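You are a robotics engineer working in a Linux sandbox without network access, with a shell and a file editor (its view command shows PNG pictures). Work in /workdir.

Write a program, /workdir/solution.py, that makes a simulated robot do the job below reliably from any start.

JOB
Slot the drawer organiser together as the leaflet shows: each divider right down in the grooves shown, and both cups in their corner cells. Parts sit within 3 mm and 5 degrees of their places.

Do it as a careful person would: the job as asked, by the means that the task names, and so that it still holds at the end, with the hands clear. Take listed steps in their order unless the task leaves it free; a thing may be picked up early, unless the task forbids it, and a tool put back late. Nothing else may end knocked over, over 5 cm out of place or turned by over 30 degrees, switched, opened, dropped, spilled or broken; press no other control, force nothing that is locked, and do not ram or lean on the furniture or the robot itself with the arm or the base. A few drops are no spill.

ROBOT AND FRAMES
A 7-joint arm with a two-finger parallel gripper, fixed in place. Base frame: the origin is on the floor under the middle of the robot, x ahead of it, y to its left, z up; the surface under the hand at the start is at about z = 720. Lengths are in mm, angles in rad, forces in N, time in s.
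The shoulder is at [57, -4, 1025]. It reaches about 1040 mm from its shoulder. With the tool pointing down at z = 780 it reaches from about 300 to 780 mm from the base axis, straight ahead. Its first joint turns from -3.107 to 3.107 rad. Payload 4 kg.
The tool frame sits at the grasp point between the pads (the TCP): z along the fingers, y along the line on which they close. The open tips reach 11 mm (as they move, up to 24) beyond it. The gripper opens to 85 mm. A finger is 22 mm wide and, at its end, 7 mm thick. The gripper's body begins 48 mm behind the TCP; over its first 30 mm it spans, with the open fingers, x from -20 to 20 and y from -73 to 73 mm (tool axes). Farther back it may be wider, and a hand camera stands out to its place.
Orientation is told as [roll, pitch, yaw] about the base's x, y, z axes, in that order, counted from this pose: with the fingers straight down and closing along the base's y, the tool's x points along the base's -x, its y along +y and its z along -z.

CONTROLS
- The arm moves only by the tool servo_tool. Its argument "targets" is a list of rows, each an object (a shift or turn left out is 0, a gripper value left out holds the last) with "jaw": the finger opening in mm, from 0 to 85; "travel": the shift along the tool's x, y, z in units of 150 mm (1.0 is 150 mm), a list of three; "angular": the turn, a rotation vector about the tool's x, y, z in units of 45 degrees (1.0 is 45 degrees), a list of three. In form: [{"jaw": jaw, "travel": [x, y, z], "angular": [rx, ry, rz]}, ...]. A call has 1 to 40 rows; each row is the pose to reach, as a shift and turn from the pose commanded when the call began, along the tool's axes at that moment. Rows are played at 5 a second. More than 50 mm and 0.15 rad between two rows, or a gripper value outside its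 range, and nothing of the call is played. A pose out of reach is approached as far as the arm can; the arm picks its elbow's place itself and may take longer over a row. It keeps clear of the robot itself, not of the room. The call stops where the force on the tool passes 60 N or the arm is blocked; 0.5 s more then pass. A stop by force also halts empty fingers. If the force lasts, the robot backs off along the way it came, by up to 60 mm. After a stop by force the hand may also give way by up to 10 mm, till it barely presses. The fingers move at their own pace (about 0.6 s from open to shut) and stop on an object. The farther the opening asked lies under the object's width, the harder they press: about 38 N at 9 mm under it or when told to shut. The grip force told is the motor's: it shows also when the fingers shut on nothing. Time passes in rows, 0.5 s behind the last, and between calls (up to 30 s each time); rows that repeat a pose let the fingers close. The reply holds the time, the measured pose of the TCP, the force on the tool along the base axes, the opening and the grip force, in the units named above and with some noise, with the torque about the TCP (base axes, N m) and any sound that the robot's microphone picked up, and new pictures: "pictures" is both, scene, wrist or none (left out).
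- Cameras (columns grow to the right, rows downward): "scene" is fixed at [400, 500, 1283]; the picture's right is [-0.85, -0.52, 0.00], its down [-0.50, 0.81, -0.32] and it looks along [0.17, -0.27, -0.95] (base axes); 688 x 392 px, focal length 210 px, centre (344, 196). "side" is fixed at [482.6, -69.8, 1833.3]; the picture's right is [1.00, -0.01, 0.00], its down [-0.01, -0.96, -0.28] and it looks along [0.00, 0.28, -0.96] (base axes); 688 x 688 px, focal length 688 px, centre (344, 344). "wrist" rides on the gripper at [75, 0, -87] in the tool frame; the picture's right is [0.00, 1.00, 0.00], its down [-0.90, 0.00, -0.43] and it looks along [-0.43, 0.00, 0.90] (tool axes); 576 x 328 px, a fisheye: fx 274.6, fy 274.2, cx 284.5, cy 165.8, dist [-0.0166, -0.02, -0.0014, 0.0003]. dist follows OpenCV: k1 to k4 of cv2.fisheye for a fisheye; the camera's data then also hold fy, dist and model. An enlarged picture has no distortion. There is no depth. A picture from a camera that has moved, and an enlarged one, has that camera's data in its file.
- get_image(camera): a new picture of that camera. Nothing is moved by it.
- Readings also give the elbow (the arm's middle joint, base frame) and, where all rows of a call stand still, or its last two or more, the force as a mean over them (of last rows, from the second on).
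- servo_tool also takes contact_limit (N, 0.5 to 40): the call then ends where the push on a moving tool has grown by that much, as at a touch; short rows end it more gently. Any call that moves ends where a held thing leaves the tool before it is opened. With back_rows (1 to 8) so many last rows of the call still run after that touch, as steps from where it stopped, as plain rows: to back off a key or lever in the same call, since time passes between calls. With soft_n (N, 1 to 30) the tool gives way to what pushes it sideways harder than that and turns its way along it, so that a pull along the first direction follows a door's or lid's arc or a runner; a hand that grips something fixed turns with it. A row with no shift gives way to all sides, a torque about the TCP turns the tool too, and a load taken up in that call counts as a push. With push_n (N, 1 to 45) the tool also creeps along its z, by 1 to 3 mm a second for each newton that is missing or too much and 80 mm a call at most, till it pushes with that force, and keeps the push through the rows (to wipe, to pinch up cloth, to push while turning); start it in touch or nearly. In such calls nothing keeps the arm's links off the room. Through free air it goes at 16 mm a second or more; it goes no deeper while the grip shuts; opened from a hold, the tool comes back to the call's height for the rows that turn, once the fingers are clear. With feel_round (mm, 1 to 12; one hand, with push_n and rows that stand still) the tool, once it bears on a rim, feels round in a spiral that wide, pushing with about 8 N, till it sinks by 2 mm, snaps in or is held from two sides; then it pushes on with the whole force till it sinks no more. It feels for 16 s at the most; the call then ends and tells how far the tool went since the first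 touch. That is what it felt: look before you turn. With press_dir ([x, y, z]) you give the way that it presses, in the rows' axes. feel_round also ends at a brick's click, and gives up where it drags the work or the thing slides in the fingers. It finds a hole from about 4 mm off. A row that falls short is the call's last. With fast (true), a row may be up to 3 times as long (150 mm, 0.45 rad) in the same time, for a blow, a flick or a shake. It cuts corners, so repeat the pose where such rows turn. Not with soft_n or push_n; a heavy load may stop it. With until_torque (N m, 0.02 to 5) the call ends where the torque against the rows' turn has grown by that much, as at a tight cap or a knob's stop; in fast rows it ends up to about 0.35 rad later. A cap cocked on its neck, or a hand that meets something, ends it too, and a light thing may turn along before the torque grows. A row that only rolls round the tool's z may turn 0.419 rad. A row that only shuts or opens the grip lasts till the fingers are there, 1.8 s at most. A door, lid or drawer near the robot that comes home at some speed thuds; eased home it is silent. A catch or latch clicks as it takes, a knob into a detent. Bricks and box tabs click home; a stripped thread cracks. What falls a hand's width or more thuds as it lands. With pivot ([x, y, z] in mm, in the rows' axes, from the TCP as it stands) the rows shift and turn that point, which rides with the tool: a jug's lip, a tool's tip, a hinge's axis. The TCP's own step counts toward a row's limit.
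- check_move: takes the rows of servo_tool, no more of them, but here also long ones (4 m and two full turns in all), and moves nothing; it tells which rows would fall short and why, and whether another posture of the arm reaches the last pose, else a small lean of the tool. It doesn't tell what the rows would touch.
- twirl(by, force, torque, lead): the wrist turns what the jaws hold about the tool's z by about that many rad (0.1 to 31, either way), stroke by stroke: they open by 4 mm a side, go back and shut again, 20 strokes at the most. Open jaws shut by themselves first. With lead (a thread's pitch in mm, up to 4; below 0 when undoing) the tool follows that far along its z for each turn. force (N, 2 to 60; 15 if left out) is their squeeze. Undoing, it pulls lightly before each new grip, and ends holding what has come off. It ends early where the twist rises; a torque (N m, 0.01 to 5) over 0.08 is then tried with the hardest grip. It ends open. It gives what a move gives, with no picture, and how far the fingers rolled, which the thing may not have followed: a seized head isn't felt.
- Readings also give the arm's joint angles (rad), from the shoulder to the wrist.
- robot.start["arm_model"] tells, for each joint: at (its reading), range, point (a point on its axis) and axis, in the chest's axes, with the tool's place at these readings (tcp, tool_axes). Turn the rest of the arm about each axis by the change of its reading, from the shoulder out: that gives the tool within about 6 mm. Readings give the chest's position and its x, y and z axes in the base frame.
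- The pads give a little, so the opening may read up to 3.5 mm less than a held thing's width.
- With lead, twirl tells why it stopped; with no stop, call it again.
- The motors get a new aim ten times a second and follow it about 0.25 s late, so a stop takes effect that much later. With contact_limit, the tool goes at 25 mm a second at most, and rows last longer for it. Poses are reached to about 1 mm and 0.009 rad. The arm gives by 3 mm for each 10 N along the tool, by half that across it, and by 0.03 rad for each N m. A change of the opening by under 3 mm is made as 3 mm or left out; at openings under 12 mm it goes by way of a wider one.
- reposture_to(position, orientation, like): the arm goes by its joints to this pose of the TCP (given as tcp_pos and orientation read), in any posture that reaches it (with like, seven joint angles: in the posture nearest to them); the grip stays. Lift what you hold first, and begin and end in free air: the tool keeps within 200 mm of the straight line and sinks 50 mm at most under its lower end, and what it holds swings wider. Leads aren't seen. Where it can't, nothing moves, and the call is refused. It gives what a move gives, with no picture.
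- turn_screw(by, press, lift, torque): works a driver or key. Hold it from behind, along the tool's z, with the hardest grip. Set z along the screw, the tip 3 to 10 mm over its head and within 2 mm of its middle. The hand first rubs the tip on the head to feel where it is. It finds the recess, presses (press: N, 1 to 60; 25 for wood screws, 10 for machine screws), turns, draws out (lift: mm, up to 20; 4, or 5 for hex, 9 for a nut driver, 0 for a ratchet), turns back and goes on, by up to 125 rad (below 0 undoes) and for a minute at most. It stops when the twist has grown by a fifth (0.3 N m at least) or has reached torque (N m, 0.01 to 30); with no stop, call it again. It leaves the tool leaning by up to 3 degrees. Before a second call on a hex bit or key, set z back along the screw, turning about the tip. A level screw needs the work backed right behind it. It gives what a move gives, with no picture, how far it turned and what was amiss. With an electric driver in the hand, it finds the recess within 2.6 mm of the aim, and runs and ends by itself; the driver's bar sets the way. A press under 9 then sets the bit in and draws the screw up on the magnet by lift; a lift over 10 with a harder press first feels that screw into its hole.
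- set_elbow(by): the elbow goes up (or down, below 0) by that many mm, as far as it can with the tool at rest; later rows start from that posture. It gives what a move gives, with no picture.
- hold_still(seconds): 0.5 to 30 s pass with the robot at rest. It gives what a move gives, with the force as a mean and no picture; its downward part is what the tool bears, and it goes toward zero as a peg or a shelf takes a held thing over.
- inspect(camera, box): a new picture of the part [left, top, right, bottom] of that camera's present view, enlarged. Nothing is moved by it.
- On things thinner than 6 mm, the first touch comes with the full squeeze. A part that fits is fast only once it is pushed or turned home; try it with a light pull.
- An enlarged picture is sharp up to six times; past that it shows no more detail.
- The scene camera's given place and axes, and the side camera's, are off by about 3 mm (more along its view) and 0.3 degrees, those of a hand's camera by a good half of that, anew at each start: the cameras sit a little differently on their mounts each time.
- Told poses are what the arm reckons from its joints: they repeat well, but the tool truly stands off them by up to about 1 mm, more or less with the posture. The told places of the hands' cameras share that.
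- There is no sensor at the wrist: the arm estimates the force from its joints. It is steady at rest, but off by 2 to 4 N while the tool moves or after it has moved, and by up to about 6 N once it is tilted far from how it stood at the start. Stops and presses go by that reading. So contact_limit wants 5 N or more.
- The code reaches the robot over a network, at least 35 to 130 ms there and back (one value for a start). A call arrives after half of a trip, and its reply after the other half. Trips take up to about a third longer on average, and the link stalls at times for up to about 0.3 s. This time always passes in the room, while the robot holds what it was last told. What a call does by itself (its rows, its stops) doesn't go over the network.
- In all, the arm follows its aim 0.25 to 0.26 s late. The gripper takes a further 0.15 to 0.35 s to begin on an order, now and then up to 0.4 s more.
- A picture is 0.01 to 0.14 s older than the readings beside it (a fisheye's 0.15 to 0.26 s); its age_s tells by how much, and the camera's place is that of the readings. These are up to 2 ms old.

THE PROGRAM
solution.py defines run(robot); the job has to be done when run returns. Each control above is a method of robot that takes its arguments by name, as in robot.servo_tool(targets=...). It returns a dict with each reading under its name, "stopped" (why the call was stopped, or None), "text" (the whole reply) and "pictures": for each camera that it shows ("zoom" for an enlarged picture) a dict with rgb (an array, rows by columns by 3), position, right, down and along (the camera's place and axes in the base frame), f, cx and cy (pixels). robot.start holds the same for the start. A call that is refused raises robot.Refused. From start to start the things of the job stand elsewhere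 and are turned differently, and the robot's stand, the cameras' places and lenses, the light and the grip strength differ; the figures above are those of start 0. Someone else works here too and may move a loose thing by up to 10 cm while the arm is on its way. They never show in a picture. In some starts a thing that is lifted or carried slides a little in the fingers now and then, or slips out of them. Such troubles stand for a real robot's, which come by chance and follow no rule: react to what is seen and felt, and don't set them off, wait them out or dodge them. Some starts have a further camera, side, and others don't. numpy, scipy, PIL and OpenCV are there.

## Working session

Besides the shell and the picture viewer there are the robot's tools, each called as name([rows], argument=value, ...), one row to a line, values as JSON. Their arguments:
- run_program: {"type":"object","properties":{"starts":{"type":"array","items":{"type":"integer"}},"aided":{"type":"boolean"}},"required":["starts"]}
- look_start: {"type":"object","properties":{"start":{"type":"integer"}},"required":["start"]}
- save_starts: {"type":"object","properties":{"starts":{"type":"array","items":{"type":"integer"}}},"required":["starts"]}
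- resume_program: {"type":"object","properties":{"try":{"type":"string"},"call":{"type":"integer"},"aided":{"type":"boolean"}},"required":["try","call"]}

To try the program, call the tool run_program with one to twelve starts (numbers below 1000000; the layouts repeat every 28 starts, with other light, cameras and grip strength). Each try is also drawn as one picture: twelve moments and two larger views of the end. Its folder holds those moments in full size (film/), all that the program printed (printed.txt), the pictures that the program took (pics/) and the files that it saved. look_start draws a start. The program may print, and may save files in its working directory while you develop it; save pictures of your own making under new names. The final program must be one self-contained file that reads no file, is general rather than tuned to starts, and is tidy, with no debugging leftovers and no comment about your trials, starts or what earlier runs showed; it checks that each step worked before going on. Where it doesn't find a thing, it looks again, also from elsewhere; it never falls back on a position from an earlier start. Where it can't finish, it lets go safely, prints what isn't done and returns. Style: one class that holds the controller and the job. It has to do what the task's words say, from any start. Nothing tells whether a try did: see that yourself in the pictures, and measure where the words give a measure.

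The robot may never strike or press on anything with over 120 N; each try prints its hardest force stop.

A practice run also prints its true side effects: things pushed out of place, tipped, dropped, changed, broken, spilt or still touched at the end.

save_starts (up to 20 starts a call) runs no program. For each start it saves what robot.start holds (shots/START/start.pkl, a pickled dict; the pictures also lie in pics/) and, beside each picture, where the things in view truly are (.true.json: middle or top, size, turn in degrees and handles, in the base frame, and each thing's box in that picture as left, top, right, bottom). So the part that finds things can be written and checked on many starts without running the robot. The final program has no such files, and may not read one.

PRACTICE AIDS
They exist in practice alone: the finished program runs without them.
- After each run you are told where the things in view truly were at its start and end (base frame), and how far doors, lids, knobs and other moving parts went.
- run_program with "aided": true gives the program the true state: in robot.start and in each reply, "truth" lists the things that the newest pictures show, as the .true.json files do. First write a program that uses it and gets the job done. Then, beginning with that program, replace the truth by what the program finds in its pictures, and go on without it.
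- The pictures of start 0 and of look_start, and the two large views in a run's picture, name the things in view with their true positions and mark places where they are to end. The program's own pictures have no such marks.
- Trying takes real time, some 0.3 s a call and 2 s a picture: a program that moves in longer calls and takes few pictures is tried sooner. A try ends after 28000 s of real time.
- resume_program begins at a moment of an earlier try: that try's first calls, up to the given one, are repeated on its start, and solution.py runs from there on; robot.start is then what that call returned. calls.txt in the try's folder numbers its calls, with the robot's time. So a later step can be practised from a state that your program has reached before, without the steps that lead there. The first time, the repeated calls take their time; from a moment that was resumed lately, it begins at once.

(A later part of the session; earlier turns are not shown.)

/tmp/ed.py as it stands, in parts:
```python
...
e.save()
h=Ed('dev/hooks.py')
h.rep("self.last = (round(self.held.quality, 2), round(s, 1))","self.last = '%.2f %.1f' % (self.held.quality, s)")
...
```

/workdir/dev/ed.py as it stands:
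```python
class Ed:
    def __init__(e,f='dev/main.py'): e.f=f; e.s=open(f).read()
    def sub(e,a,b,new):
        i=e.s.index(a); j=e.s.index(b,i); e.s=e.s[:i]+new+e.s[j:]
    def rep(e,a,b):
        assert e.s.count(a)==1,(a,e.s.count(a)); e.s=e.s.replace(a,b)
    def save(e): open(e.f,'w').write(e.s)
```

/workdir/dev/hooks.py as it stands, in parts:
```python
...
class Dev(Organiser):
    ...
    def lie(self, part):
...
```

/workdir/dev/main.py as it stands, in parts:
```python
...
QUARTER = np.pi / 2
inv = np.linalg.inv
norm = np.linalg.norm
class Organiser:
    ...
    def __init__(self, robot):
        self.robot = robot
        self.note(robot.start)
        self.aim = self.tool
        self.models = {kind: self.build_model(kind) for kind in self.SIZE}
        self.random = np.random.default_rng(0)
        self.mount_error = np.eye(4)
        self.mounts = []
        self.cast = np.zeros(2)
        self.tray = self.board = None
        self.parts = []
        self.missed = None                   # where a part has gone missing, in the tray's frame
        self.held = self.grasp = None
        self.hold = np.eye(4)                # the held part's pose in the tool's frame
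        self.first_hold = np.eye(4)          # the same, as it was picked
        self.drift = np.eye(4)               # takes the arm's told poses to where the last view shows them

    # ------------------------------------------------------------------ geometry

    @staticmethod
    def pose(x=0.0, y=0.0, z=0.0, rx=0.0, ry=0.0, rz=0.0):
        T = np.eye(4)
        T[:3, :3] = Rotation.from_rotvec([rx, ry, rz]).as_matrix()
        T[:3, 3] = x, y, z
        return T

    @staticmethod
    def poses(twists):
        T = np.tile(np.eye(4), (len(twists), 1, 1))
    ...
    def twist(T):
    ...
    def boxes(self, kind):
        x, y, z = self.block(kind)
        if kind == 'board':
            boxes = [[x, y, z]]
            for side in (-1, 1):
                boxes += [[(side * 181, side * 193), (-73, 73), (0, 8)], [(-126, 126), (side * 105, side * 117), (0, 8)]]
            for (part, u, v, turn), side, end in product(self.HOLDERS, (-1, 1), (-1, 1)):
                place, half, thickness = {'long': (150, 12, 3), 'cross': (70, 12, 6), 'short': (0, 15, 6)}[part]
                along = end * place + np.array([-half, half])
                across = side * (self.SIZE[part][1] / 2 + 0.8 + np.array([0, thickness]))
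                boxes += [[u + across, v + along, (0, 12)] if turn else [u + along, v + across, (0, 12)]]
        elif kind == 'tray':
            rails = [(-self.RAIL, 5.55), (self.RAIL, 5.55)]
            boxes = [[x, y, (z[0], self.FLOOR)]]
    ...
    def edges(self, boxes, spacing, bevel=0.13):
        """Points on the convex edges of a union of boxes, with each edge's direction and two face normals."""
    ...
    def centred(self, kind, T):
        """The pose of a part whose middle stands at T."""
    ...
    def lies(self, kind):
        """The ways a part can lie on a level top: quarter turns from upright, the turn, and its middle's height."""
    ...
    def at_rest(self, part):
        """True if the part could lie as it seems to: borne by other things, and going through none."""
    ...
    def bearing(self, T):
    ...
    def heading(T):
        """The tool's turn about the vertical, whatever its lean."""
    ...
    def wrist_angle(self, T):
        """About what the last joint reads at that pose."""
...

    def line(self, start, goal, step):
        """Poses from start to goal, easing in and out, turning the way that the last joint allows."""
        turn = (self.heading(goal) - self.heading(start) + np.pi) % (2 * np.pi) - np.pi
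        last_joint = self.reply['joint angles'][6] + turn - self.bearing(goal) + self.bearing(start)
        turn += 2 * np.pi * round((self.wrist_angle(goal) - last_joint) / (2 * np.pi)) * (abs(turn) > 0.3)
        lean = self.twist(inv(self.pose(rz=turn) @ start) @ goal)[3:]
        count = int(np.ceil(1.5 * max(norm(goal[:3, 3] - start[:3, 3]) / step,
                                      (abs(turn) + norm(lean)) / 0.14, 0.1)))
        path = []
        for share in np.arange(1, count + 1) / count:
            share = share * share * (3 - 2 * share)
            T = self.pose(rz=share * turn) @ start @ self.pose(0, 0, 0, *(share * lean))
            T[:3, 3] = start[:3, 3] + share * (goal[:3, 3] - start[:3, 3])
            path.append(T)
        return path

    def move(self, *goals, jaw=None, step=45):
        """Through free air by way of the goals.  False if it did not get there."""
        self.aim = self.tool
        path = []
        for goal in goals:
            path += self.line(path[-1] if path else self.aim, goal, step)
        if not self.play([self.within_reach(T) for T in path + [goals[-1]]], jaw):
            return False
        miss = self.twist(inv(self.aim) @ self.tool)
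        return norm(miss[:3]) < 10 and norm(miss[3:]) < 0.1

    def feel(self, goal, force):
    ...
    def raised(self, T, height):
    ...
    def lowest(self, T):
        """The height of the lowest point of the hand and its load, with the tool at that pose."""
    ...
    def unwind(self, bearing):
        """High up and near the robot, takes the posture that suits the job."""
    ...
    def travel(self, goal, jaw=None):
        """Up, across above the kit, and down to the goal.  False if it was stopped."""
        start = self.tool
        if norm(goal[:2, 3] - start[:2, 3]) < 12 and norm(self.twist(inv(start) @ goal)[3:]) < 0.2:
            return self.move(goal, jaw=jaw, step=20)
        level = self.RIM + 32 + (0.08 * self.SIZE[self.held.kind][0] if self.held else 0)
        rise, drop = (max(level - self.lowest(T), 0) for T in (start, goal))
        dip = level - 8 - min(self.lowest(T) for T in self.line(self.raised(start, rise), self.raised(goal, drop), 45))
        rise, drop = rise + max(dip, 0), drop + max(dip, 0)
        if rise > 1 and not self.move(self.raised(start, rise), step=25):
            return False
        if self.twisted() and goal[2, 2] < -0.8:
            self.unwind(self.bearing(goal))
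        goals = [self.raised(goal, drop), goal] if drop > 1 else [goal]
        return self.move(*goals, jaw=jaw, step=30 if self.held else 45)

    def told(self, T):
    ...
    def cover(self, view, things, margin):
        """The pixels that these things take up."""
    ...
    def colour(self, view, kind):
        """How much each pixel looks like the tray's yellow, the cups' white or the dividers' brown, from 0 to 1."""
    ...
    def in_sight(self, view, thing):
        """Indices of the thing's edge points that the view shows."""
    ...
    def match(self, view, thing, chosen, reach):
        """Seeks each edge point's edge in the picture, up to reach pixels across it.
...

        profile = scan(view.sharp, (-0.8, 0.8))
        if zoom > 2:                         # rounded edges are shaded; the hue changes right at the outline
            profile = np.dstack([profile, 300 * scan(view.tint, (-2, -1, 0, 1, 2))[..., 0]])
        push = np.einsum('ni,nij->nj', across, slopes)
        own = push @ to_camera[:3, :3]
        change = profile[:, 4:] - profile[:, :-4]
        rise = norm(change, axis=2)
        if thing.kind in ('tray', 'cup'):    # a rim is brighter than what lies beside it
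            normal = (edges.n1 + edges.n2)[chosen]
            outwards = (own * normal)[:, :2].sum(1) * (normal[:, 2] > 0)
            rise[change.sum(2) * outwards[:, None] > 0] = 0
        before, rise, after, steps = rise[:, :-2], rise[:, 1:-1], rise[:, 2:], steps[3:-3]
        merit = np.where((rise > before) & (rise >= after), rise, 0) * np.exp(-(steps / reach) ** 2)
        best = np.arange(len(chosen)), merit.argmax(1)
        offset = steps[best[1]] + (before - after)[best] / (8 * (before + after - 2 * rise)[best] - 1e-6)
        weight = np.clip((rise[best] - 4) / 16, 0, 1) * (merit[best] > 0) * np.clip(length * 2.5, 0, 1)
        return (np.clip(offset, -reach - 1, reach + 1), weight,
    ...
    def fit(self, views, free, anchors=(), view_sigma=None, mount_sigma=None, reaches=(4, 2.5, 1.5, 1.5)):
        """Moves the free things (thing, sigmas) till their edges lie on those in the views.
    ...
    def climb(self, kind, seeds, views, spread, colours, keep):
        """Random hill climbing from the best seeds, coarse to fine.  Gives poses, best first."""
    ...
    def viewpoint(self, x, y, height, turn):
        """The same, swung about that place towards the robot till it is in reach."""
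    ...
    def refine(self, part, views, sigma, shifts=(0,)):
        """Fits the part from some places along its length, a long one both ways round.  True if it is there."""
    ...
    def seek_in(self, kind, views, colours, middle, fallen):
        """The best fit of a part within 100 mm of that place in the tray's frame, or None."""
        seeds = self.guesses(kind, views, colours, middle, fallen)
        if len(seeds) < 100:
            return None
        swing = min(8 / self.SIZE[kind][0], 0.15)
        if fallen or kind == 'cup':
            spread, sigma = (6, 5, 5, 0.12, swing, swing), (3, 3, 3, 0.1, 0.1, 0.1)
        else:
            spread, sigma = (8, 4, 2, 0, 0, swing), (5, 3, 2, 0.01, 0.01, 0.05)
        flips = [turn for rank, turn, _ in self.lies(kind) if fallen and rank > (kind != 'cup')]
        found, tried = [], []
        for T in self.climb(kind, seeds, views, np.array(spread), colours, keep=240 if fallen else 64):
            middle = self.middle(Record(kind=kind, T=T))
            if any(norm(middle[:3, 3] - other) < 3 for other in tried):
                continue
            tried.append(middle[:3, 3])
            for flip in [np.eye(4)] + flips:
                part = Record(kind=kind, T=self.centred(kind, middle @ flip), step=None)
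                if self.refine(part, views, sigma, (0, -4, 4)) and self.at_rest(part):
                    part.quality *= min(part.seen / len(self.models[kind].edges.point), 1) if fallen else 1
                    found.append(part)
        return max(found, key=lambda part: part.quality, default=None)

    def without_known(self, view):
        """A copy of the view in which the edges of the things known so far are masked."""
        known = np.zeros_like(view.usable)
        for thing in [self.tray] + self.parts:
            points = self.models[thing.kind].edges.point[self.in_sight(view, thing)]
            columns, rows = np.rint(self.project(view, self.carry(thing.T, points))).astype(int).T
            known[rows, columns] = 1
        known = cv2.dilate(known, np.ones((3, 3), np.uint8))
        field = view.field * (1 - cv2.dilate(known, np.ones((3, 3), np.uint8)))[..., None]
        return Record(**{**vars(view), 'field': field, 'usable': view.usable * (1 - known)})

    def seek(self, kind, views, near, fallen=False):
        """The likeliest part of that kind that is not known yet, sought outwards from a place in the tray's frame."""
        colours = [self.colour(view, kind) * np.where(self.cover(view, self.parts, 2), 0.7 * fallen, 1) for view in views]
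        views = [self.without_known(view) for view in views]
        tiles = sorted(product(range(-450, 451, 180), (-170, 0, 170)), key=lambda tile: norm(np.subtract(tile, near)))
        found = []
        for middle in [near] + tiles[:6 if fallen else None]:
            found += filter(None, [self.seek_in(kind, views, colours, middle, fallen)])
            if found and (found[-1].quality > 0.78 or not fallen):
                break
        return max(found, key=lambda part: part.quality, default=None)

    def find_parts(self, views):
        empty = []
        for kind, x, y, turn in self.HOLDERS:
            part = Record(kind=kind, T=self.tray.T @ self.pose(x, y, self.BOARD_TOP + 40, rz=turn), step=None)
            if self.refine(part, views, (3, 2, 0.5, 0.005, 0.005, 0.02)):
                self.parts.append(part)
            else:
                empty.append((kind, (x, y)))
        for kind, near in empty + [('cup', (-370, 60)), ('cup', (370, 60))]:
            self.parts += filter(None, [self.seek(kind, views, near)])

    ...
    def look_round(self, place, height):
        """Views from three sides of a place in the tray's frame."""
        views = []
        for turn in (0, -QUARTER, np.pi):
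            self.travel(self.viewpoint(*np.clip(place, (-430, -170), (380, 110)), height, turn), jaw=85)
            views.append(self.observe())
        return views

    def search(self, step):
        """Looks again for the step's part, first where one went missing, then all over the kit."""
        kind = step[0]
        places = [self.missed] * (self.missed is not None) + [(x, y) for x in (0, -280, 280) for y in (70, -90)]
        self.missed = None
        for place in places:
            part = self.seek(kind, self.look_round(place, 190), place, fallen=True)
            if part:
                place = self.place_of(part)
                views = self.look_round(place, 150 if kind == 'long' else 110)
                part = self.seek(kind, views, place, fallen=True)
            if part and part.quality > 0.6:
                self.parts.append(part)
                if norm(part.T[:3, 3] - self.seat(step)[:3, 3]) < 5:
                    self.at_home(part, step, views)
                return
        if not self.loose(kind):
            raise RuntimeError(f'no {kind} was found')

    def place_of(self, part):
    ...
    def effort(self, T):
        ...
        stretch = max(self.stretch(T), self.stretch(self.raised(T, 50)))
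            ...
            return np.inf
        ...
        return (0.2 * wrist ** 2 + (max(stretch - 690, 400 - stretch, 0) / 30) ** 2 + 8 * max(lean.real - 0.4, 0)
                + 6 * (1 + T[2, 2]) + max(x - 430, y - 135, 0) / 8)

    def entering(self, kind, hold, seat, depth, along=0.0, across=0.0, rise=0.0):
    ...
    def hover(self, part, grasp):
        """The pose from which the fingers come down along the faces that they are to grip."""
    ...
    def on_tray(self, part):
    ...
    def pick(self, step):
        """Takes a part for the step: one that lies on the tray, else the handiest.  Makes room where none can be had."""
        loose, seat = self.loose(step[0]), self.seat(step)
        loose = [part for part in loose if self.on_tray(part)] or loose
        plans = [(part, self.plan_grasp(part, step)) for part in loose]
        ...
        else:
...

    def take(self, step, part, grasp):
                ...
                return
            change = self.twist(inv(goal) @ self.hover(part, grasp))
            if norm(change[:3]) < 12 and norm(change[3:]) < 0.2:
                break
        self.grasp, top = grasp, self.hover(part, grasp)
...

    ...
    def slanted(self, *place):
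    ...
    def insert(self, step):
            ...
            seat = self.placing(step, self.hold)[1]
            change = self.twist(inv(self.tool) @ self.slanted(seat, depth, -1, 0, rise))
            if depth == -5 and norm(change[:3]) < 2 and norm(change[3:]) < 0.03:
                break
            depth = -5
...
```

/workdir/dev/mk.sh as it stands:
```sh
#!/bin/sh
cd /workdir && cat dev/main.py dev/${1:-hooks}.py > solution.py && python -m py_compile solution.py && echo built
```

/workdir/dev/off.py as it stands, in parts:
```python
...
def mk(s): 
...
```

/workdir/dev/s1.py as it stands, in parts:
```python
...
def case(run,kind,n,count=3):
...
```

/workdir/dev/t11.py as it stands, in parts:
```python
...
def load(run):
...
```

```bash
cd /workdir; export OMP_NUM_THREADS=1 OPENBLAS_NUM_THREADS=1; cat > dev/e6.py <<'EOF'
from ed import Ed
e=Ed('dev/main.py')
e.rep("[(side * 181, side * 193), (-73, 73), (0, 8)], [(-126, 126), (side * 105, side * 117), (0, 8)]]",
      "[(side * 181, side * 193), (-73, 73), (0, 8)], [(-126, 126), (side * 105, side * 112), (0, 8)]]")
e.sub("    def line(self, start, goal, step):","    def move(self",'''    def line(self, start, goal, step):
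        """Poses from start to goal, easing in and out, turning the way that the last joint allows."""
        turn = (self.heading(goal) - self.heading(start) + np.pi) % (2 * np.pi) - np.pi
        last_joint = self.reply['joint angles'][6] + turn - self.bearing(goal) + self.bearing(start)
        turn += 2 * np.pi * round((self.wrist_angle(goal) - last_joint) / (2 * np.pi)) * (abs(turn) > 0.3)
        first, last = (self.twist(T @ self.DOWN @ self.pose(rz=-self.heading(T))) for T in (start, goal))  # place, lean
        change = last - first
        count = int(np.ceil(1.5 * max(norm(change[:3]) / step, (abs(turn) + norm(change[3:])) / 0.14, 0.1)))
        shares = np.arange(1, count + 1) / count
        return [self.pose(*first + share * change) @ self.pose(rz=self.heading(start) + share * turn) @ self.DOWN
                for share in shares ** 2 * (3 - 2 * shares)]

''')
e.rep("""        miss = self.twist(inv(self.aim) @ self.tool)
        return norm(miss[:3]) < 10 and norm(miss[3:]) < 0.1
""","""        return self.alike(self.aim, self.tool, 10, 0.1)
""")
e.rep("""    @staticmethod
    def carry(T, points):""","""    def alike(self, A, B, shift, turn):
        change = self.twist(inv(A) @ B)
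        return norm(change[:3]) < shift and norm(change[3:]) < turn

    @staticmethod
    def carry(T, points):""")
e.rep("""            change = self.twist(inv(goal) @ self.hover(part, grasp))
            if norm(change[:3]) < 12 and norm(change[3:]) < 0.2:
""","""            if self.alike(goal, self.hover(part, grasp), 12, 0.2):
""")
e.rep("""            change = self.twist(inv(self.tool) @ self.slanted(seat, depth, -1, 0, rise))
            if depth == -5 and norm(change[:3]) < 2 and norm(change[3:]) < 0.03:
""","""            if depth == -5 and self.alike(self.tool, self.slanted(seat, depth, -1, 0, rise), 2, 0.03):
""")
e.rep("""        return self.move(*goals, jaw=jaw, step=30 if self.held else 45)
""","""        if self.move(*goals, jaw=jaw, step=30 if self.held else 45):
            return True
        if not self.reply['stopped'] or 'blocked' in self.reply['stopped']:
            self.balked.append(goal)
            self.move(self.raised(self.tool, max(level + 40 - self.lowest(self.tool), 0)), step=25)
            self.unwind(self.bearing(goal))
        return False
""")
e.rep("""        self.held = self.grasp = None
""","""        self.balked = []                     # poses that the arm failed to reach
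        self.held = self.grasp = None
""")
e.rep("""                + 6 * (1 + T[2, 2]) + max(x - 430, y - 135, 0) / 8)""",
"""                + 6 * (1 + T[2, 2]) + max(x - 430, y - 135, 0) / 8
                + 15 * sum(self.alike(T, other, 120, 0.35) for other in self.balked))""")
e.rep("""        if thing.kind in ('tray', 'cup'):    # a rim is brighter than what lies beside it
""","""        if thing.kind in ('tray', 'cup') and thing.T[2, 2] > 0.8:       # a rim is brighter than what lies beside it
""")
e.sub("        flips = [turn for rank, turn, _ in self.lies(kind) if fallen","    def without_known",'''        flips = [turn for rank, turn, _ in self.lies(kind) if rank == 0 or fallen and (rank == 2 or kind == 'cup')]
        found, tried = [], []
        for T in self.climb(kind, seeds, views, np.array(spread), colours, keep=240 if fallen else 64):
            middle = self.middle(Record(kind=kind, T=T))
            if any(norm(middle[:3, 3] - other) < 3 for other in tried):
                continue
            tried.append(middle[:3, 3])
            options = [Record(kind=kind, T=self.centred(kind, middle @ flip), step=None, fallen=fallen) for flip in flips]
            if kind == 'cup' and fallen:
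                for part in options:
                    self.fit(views, [(part, sigma)])
                options = [max(options, key=lambda part: self.openness(part, views))]
            for part in options:
                if self.refine(part, views, sigma, (0, -4, 4)) and self.at_rest(part) and self.place_of(part)[1] < 200:
                    part.quality *= min(part.seen / len(self.models[kind].edges.point), 1) if fallen else 1
                    found.append(part)
        return max(found, key=lambda part: part.quality, default=None)

    def openness(self, cup, views):
        """Evidence that the cup is open where its pose says: the edges inside its rim that show, less the others."""
        points, evidence = self.models['cup'].edges.point, 0
        for view in views:
            ray = self.carry(inv(cup.T), view.T[None, :3, 3])[0]
            chosen = self.in_sight(view, cup)
            chosen = chosen[np.abs(points[chosen, :2]).max(1) < 24]
            if len(chosen) and ray[2] > 0.15 * norm(ray):
                offset, weight, _, _ = self.match(view, cup, chosen, 1.5)
                evidence += ray[2] / norm(ray) * (weight * (np.abs(offset) < 1) - 0.25).sum()
        return evidence

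''')
e.sub("    def seek(self, kind, views, near, fallen=False):","    def find_parts",'''    def seek(self, kind, views, near, fallen=False, tiles=18):
        """The likeliest part of that kind that is not known yet, sought outwards from a place in the tray's frame."""
        colours = [self.colour(view, kind) * np.where(self.cover(view, self.parts, 2), 0.7 * fallen, 1) for view in views]
        views = [self.without_known(view) for view in views]
        middles = sorted(product(range(-450, 451, 180), (-170, 0, 170)), key=lambda tile: norm(np.subtract(tile, near)))
        found = []
        for middle in [near] + middles[:tiles]:
            found += filter(None, [self.seek_in(kind, views, colours, middle, fallen)])
            if found and (found[-1].quality > 0.75 or not fallen):
                break
        return max(found, key=lambda part: part.quality, default=None)

''')
e.rep("self.look_round(place, 190), place, fallen=True)","self.look_round(place, 190), place, fallen=True, tiles=6)")
e.rep("part = self.seek(kind, views, place, fallen=True)","part = self.seek(kind, views, place, fallen=True, tiles=0)")
e.rep("self.BOARD_TOP + 40, rz=turn), step=None)","self.BOARD_TOP + 40, rz=turn), step=None, fallen=False)")
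e.rep('''one that lies on the tray, else the handiest.''','''one that has fallen, else the handiest.''')
e.rep("[part for part in loose if self.on_tray(part)] or loose","[part for part in loose if part.fallen or self.on_tray(part)] or loose")
e.save()
e=Ed('dev/hooks.py')
e.rep("""    def seek(self, kind, views, near, fallen=False):
        t = time.time(); p = super().seek(kind, views, near, fallen)""","""    def seek(self, kind, views, near, fallen=False, tiles=18):
        t = time.time(); p = super().seek(kind, views, near, fallen, tiles)""")
e.save()
EOF
python3 dev/e6.py; cat > dev/s4.py <<'EOF'
from s1 import *
C=pickle.load(open('dev/cases.pkl','rb'))
for i in map(int,sys.argv[1:]):
    run,kind,n,near,tr,_=C[i]
    o,vs,near,_=case(run,kind,n); t=time.time()
    p=o.seek(kind,vs,near,True,6 if norm(near-tr[:2])>60 else 0)
    print(i,run[-3:],kind,p and '%s axis %s q%.2f err %.0f'%(lie(o,p),(inv(o.tray.T)@p.T)[:3,2].round(1),p.quality,norm((inv(o.tray.T)@o.middle(p))[:3,3]-tr)),p and kind=='cup' and '%.0f'%o.openness(p,vs),'%.0fs'%(time.time()-t),flush=True)
EOF
(python3 dev/s4.py 3 18 27 36 37 50 51 52 53 54 55 59 61 65 96 99 109 > /tmp/1.txt 2>&1 &  python3 dev/s4.py 70 71 72 73 74 75 84 85 94 95 115 116 117 119 128 105 112 > /tmp/2.txt 2>&1; wait); cat /tmp/1.txt /tmp/2.txt
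```

```text
3 162 cup (-78 -63 15 up 0.28 0.53 0.80) axis [ 0.  -0.6  0.8] q0.93 err 1 70 16s
18 166 cup (4 80 27 up -0.00 -0.00 1.00) axis [-0. -0.  1.] q0.96 err 1 77 7s
27 167 cup (-43 -19 28 up -0.00 -0.00 1.00) axis [-0. -0.  1.] q0.88 err 1 45 20s
36 163 cup (-33 67 13 up 0.73 0.00 0.69) axis [-0.7  0.   0.7] q0.86 err 1 29 10s
37 163 cup (-33 67 12 up -0.73 -0.00 0.69) axis [-0.7  0.   0.7] q0.84 err 1 63 8s
50 164 cup (208 59 -8 up 0.99 0.00 -0.12) axis [-1.  -0.  -0.1] q0.97 err 2 3 8s
51 164 cup (209 59 -8 up 0.00 -0.99 0.12) axis [1.  0.  0.1] q0.90 err 2 11 6s
52 164 cup (209 59 -7 up 0.99 -0.01 0.14) axis [1.  0.  0.1] q0.87 err 2 6 6s
53 164 cup (209 59 -8 up -0.99 0.00 0.14) axis [1.  0.  0.1] q0.91 err 2 16 6s
54 164 cup (-276 -119 -19 up 0.00 0.00 1.00) axis [-0. -0.  1.] q0.89 err 1 137 8s
55 164 cup (-276 -119 -18 up -0.00 0.00 1.00) axis [-0.  0.  1.] q0.84 err 1 125 7s
59 164 cup (209 59 -8 up 0.00 0.99 0.12) axis [1.  0.  0.1] q0.91 err 2 12 6s
61 164 cup (209 59 -8 up -0.00 -0.99 0.13) axis [1.  0.  0.1] q0.84 err 2 16 5s
65 164 cup (209 59 -8 up -0.00 -0.99 0.13) axis [1.  0.  0.1] q0.93 err 2 12 6s
96 170 long (-1 -154 -39 up -0.00 0.60 -0.80) axis [-0.  -0.6 -0.8] q0.70 err 1 False 131s
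99 170 long (-1 -153 -39 up -0.00 0.59 -0.81) axis [-0.  -0.6 -0.8] q0.79 err 2 False 21s
109 170 long (-1 -154 -39 up -0.00 0.59 -0.81) axis [-0.  -0.6 -0.8] q0.76 err 1 False 17s
70 164 cup (-333 -119 -19 up 1.00 0.00 0.00) axis [1.  0.2 0. ] q0.96 err 2 0 8s
71 164 cup (-333 -119 -17 up 1.00 0.02 -0.01) axis [ 1.   0.2 -0. ] q0.65 err 2 1 6s
72 164 cup (-329 -110 -18 up -0.00 -0.01 1.00) axis [ 0. -0.  1.] q0.77 err 1 149 11s
73 164 cup (-329 -110 -17 up 0.00 -0.00 1.00) axis [0. 0. 1.] q0.79 err 1 94 6s
74 164 cup (-326 -110 -18 up 0.00 0.00 1.00) axis [0. 0. 1.] q0.87 err 1 125 9s
75 164 cup (-326 -110 -17 up 0.01 0.00 1.00) axis [0. 0. 1.] q0.86 err 1 97 5s
84 165 cup (-16 -2 -13 up -1.00 0.01 0.00) axis [-1.  0.  0.] q0.96 err 1 5 11s
85 165 cup (-16 -2 -14 up -1.00 0.01 0.00) axis [-1.  0.  0.] q0.94 err 1 10 7s
94 169 cup (-18 1 9 up 0.00 0.70 0.71) axis [-0.   0.7  0.7] q0.77 err 1 74 7s
95 169 cup (-18 1 9 up -0.70 0.00 0.71) axis [0.  0.7 0.7] q0.85 err 1 85 10s
115 171 short (-189 61 -18 up -0.01 -0.07 -1.00) axis [ 0.1  0.  -1. ] q0.84 err 1 False 6s
116 171 short (-189 61 -17 up 0.00 -0.01 1.00) axis [-0. -0.  1.] q0.86 err 1 False 5s
117 171 short (-190 61 -17 up 0.01 0.01 1.00) axis [ 0. -0.  1.] q0.84 err 1 False 7s
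119 171 short (-190 61 -17 up -0.00 0.01 1.00) axis [0. 0. 1.] q0.86 err 1 False 5s
128 171 short (-190 61 -17 up 0.00 0.00 -1.00) axis [-0. -0. -1.] q0.84 err 1 False 5s
105 170 long (-1 -154 -39 up -0.00 0.59 -0.81) axis [-0.  -0.6 -0.8] q0.79 err 1 False 20s
112 170 long (-1 -154 -39 up -0.00 0.59 -0.81) axis [-0.  -0.6 -0.8] q0.77 err 1 False 16s
```

```bash
cd /workdir; export OMP_NUM_THREADS=1 OPENBLAS_NUM_THREADS=1; cat > dev/e7.py <<'EOF'
from ed import Ed
e=Ed('dev/main.py')
e.rep("""        for turn in (0, -QUARTER, np.pi):
            self.travel(self.viewpoint(*np.clip(place, (-430, -170), (380, 110)), height, turn), jaw=85)
""","""        for turn, aside in ((0, -60), (-QUARTER, 0), (np.pi, -60)):
            x, y = np.clip(np.add(place, (0, aside)), (-430, -200), (380, 110))
            self.travel(self.viewpoint(x, y, height, turn), jaw=85)
""")
e.save()
EOF
python3 dev/e7.py; cat > dev/l1.py <<'EOF'
from off import *
o=mk(0); o.reply['joint angles'][6]=0.3
A=o.pose(500,100,900,.3,-.5,2.)@o.DOWN; B=o.pose(400,300,850,-.6,.2,-2.5)@o.DOWN
p=o.line(A,B,45); print(len(p),np.abs(p[-1]-B).max(),max(norm(o.twist(inv(a)@b)[3:]) for a,b in zip([A]+p,p)),max(norm(o.twist(inv(a)@b)[:3]) for a,b in zip([A]+p,p)))
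print(np.abs(o.line(A,A,5)[-1]-A).max())
EOF
python3 dev/l1.py; sh dev/mk.sh
```

```text
26 2.220446049250313e-16 0.09745951221799878 13.192895434954819
1.1102230246251565e-16
built
```

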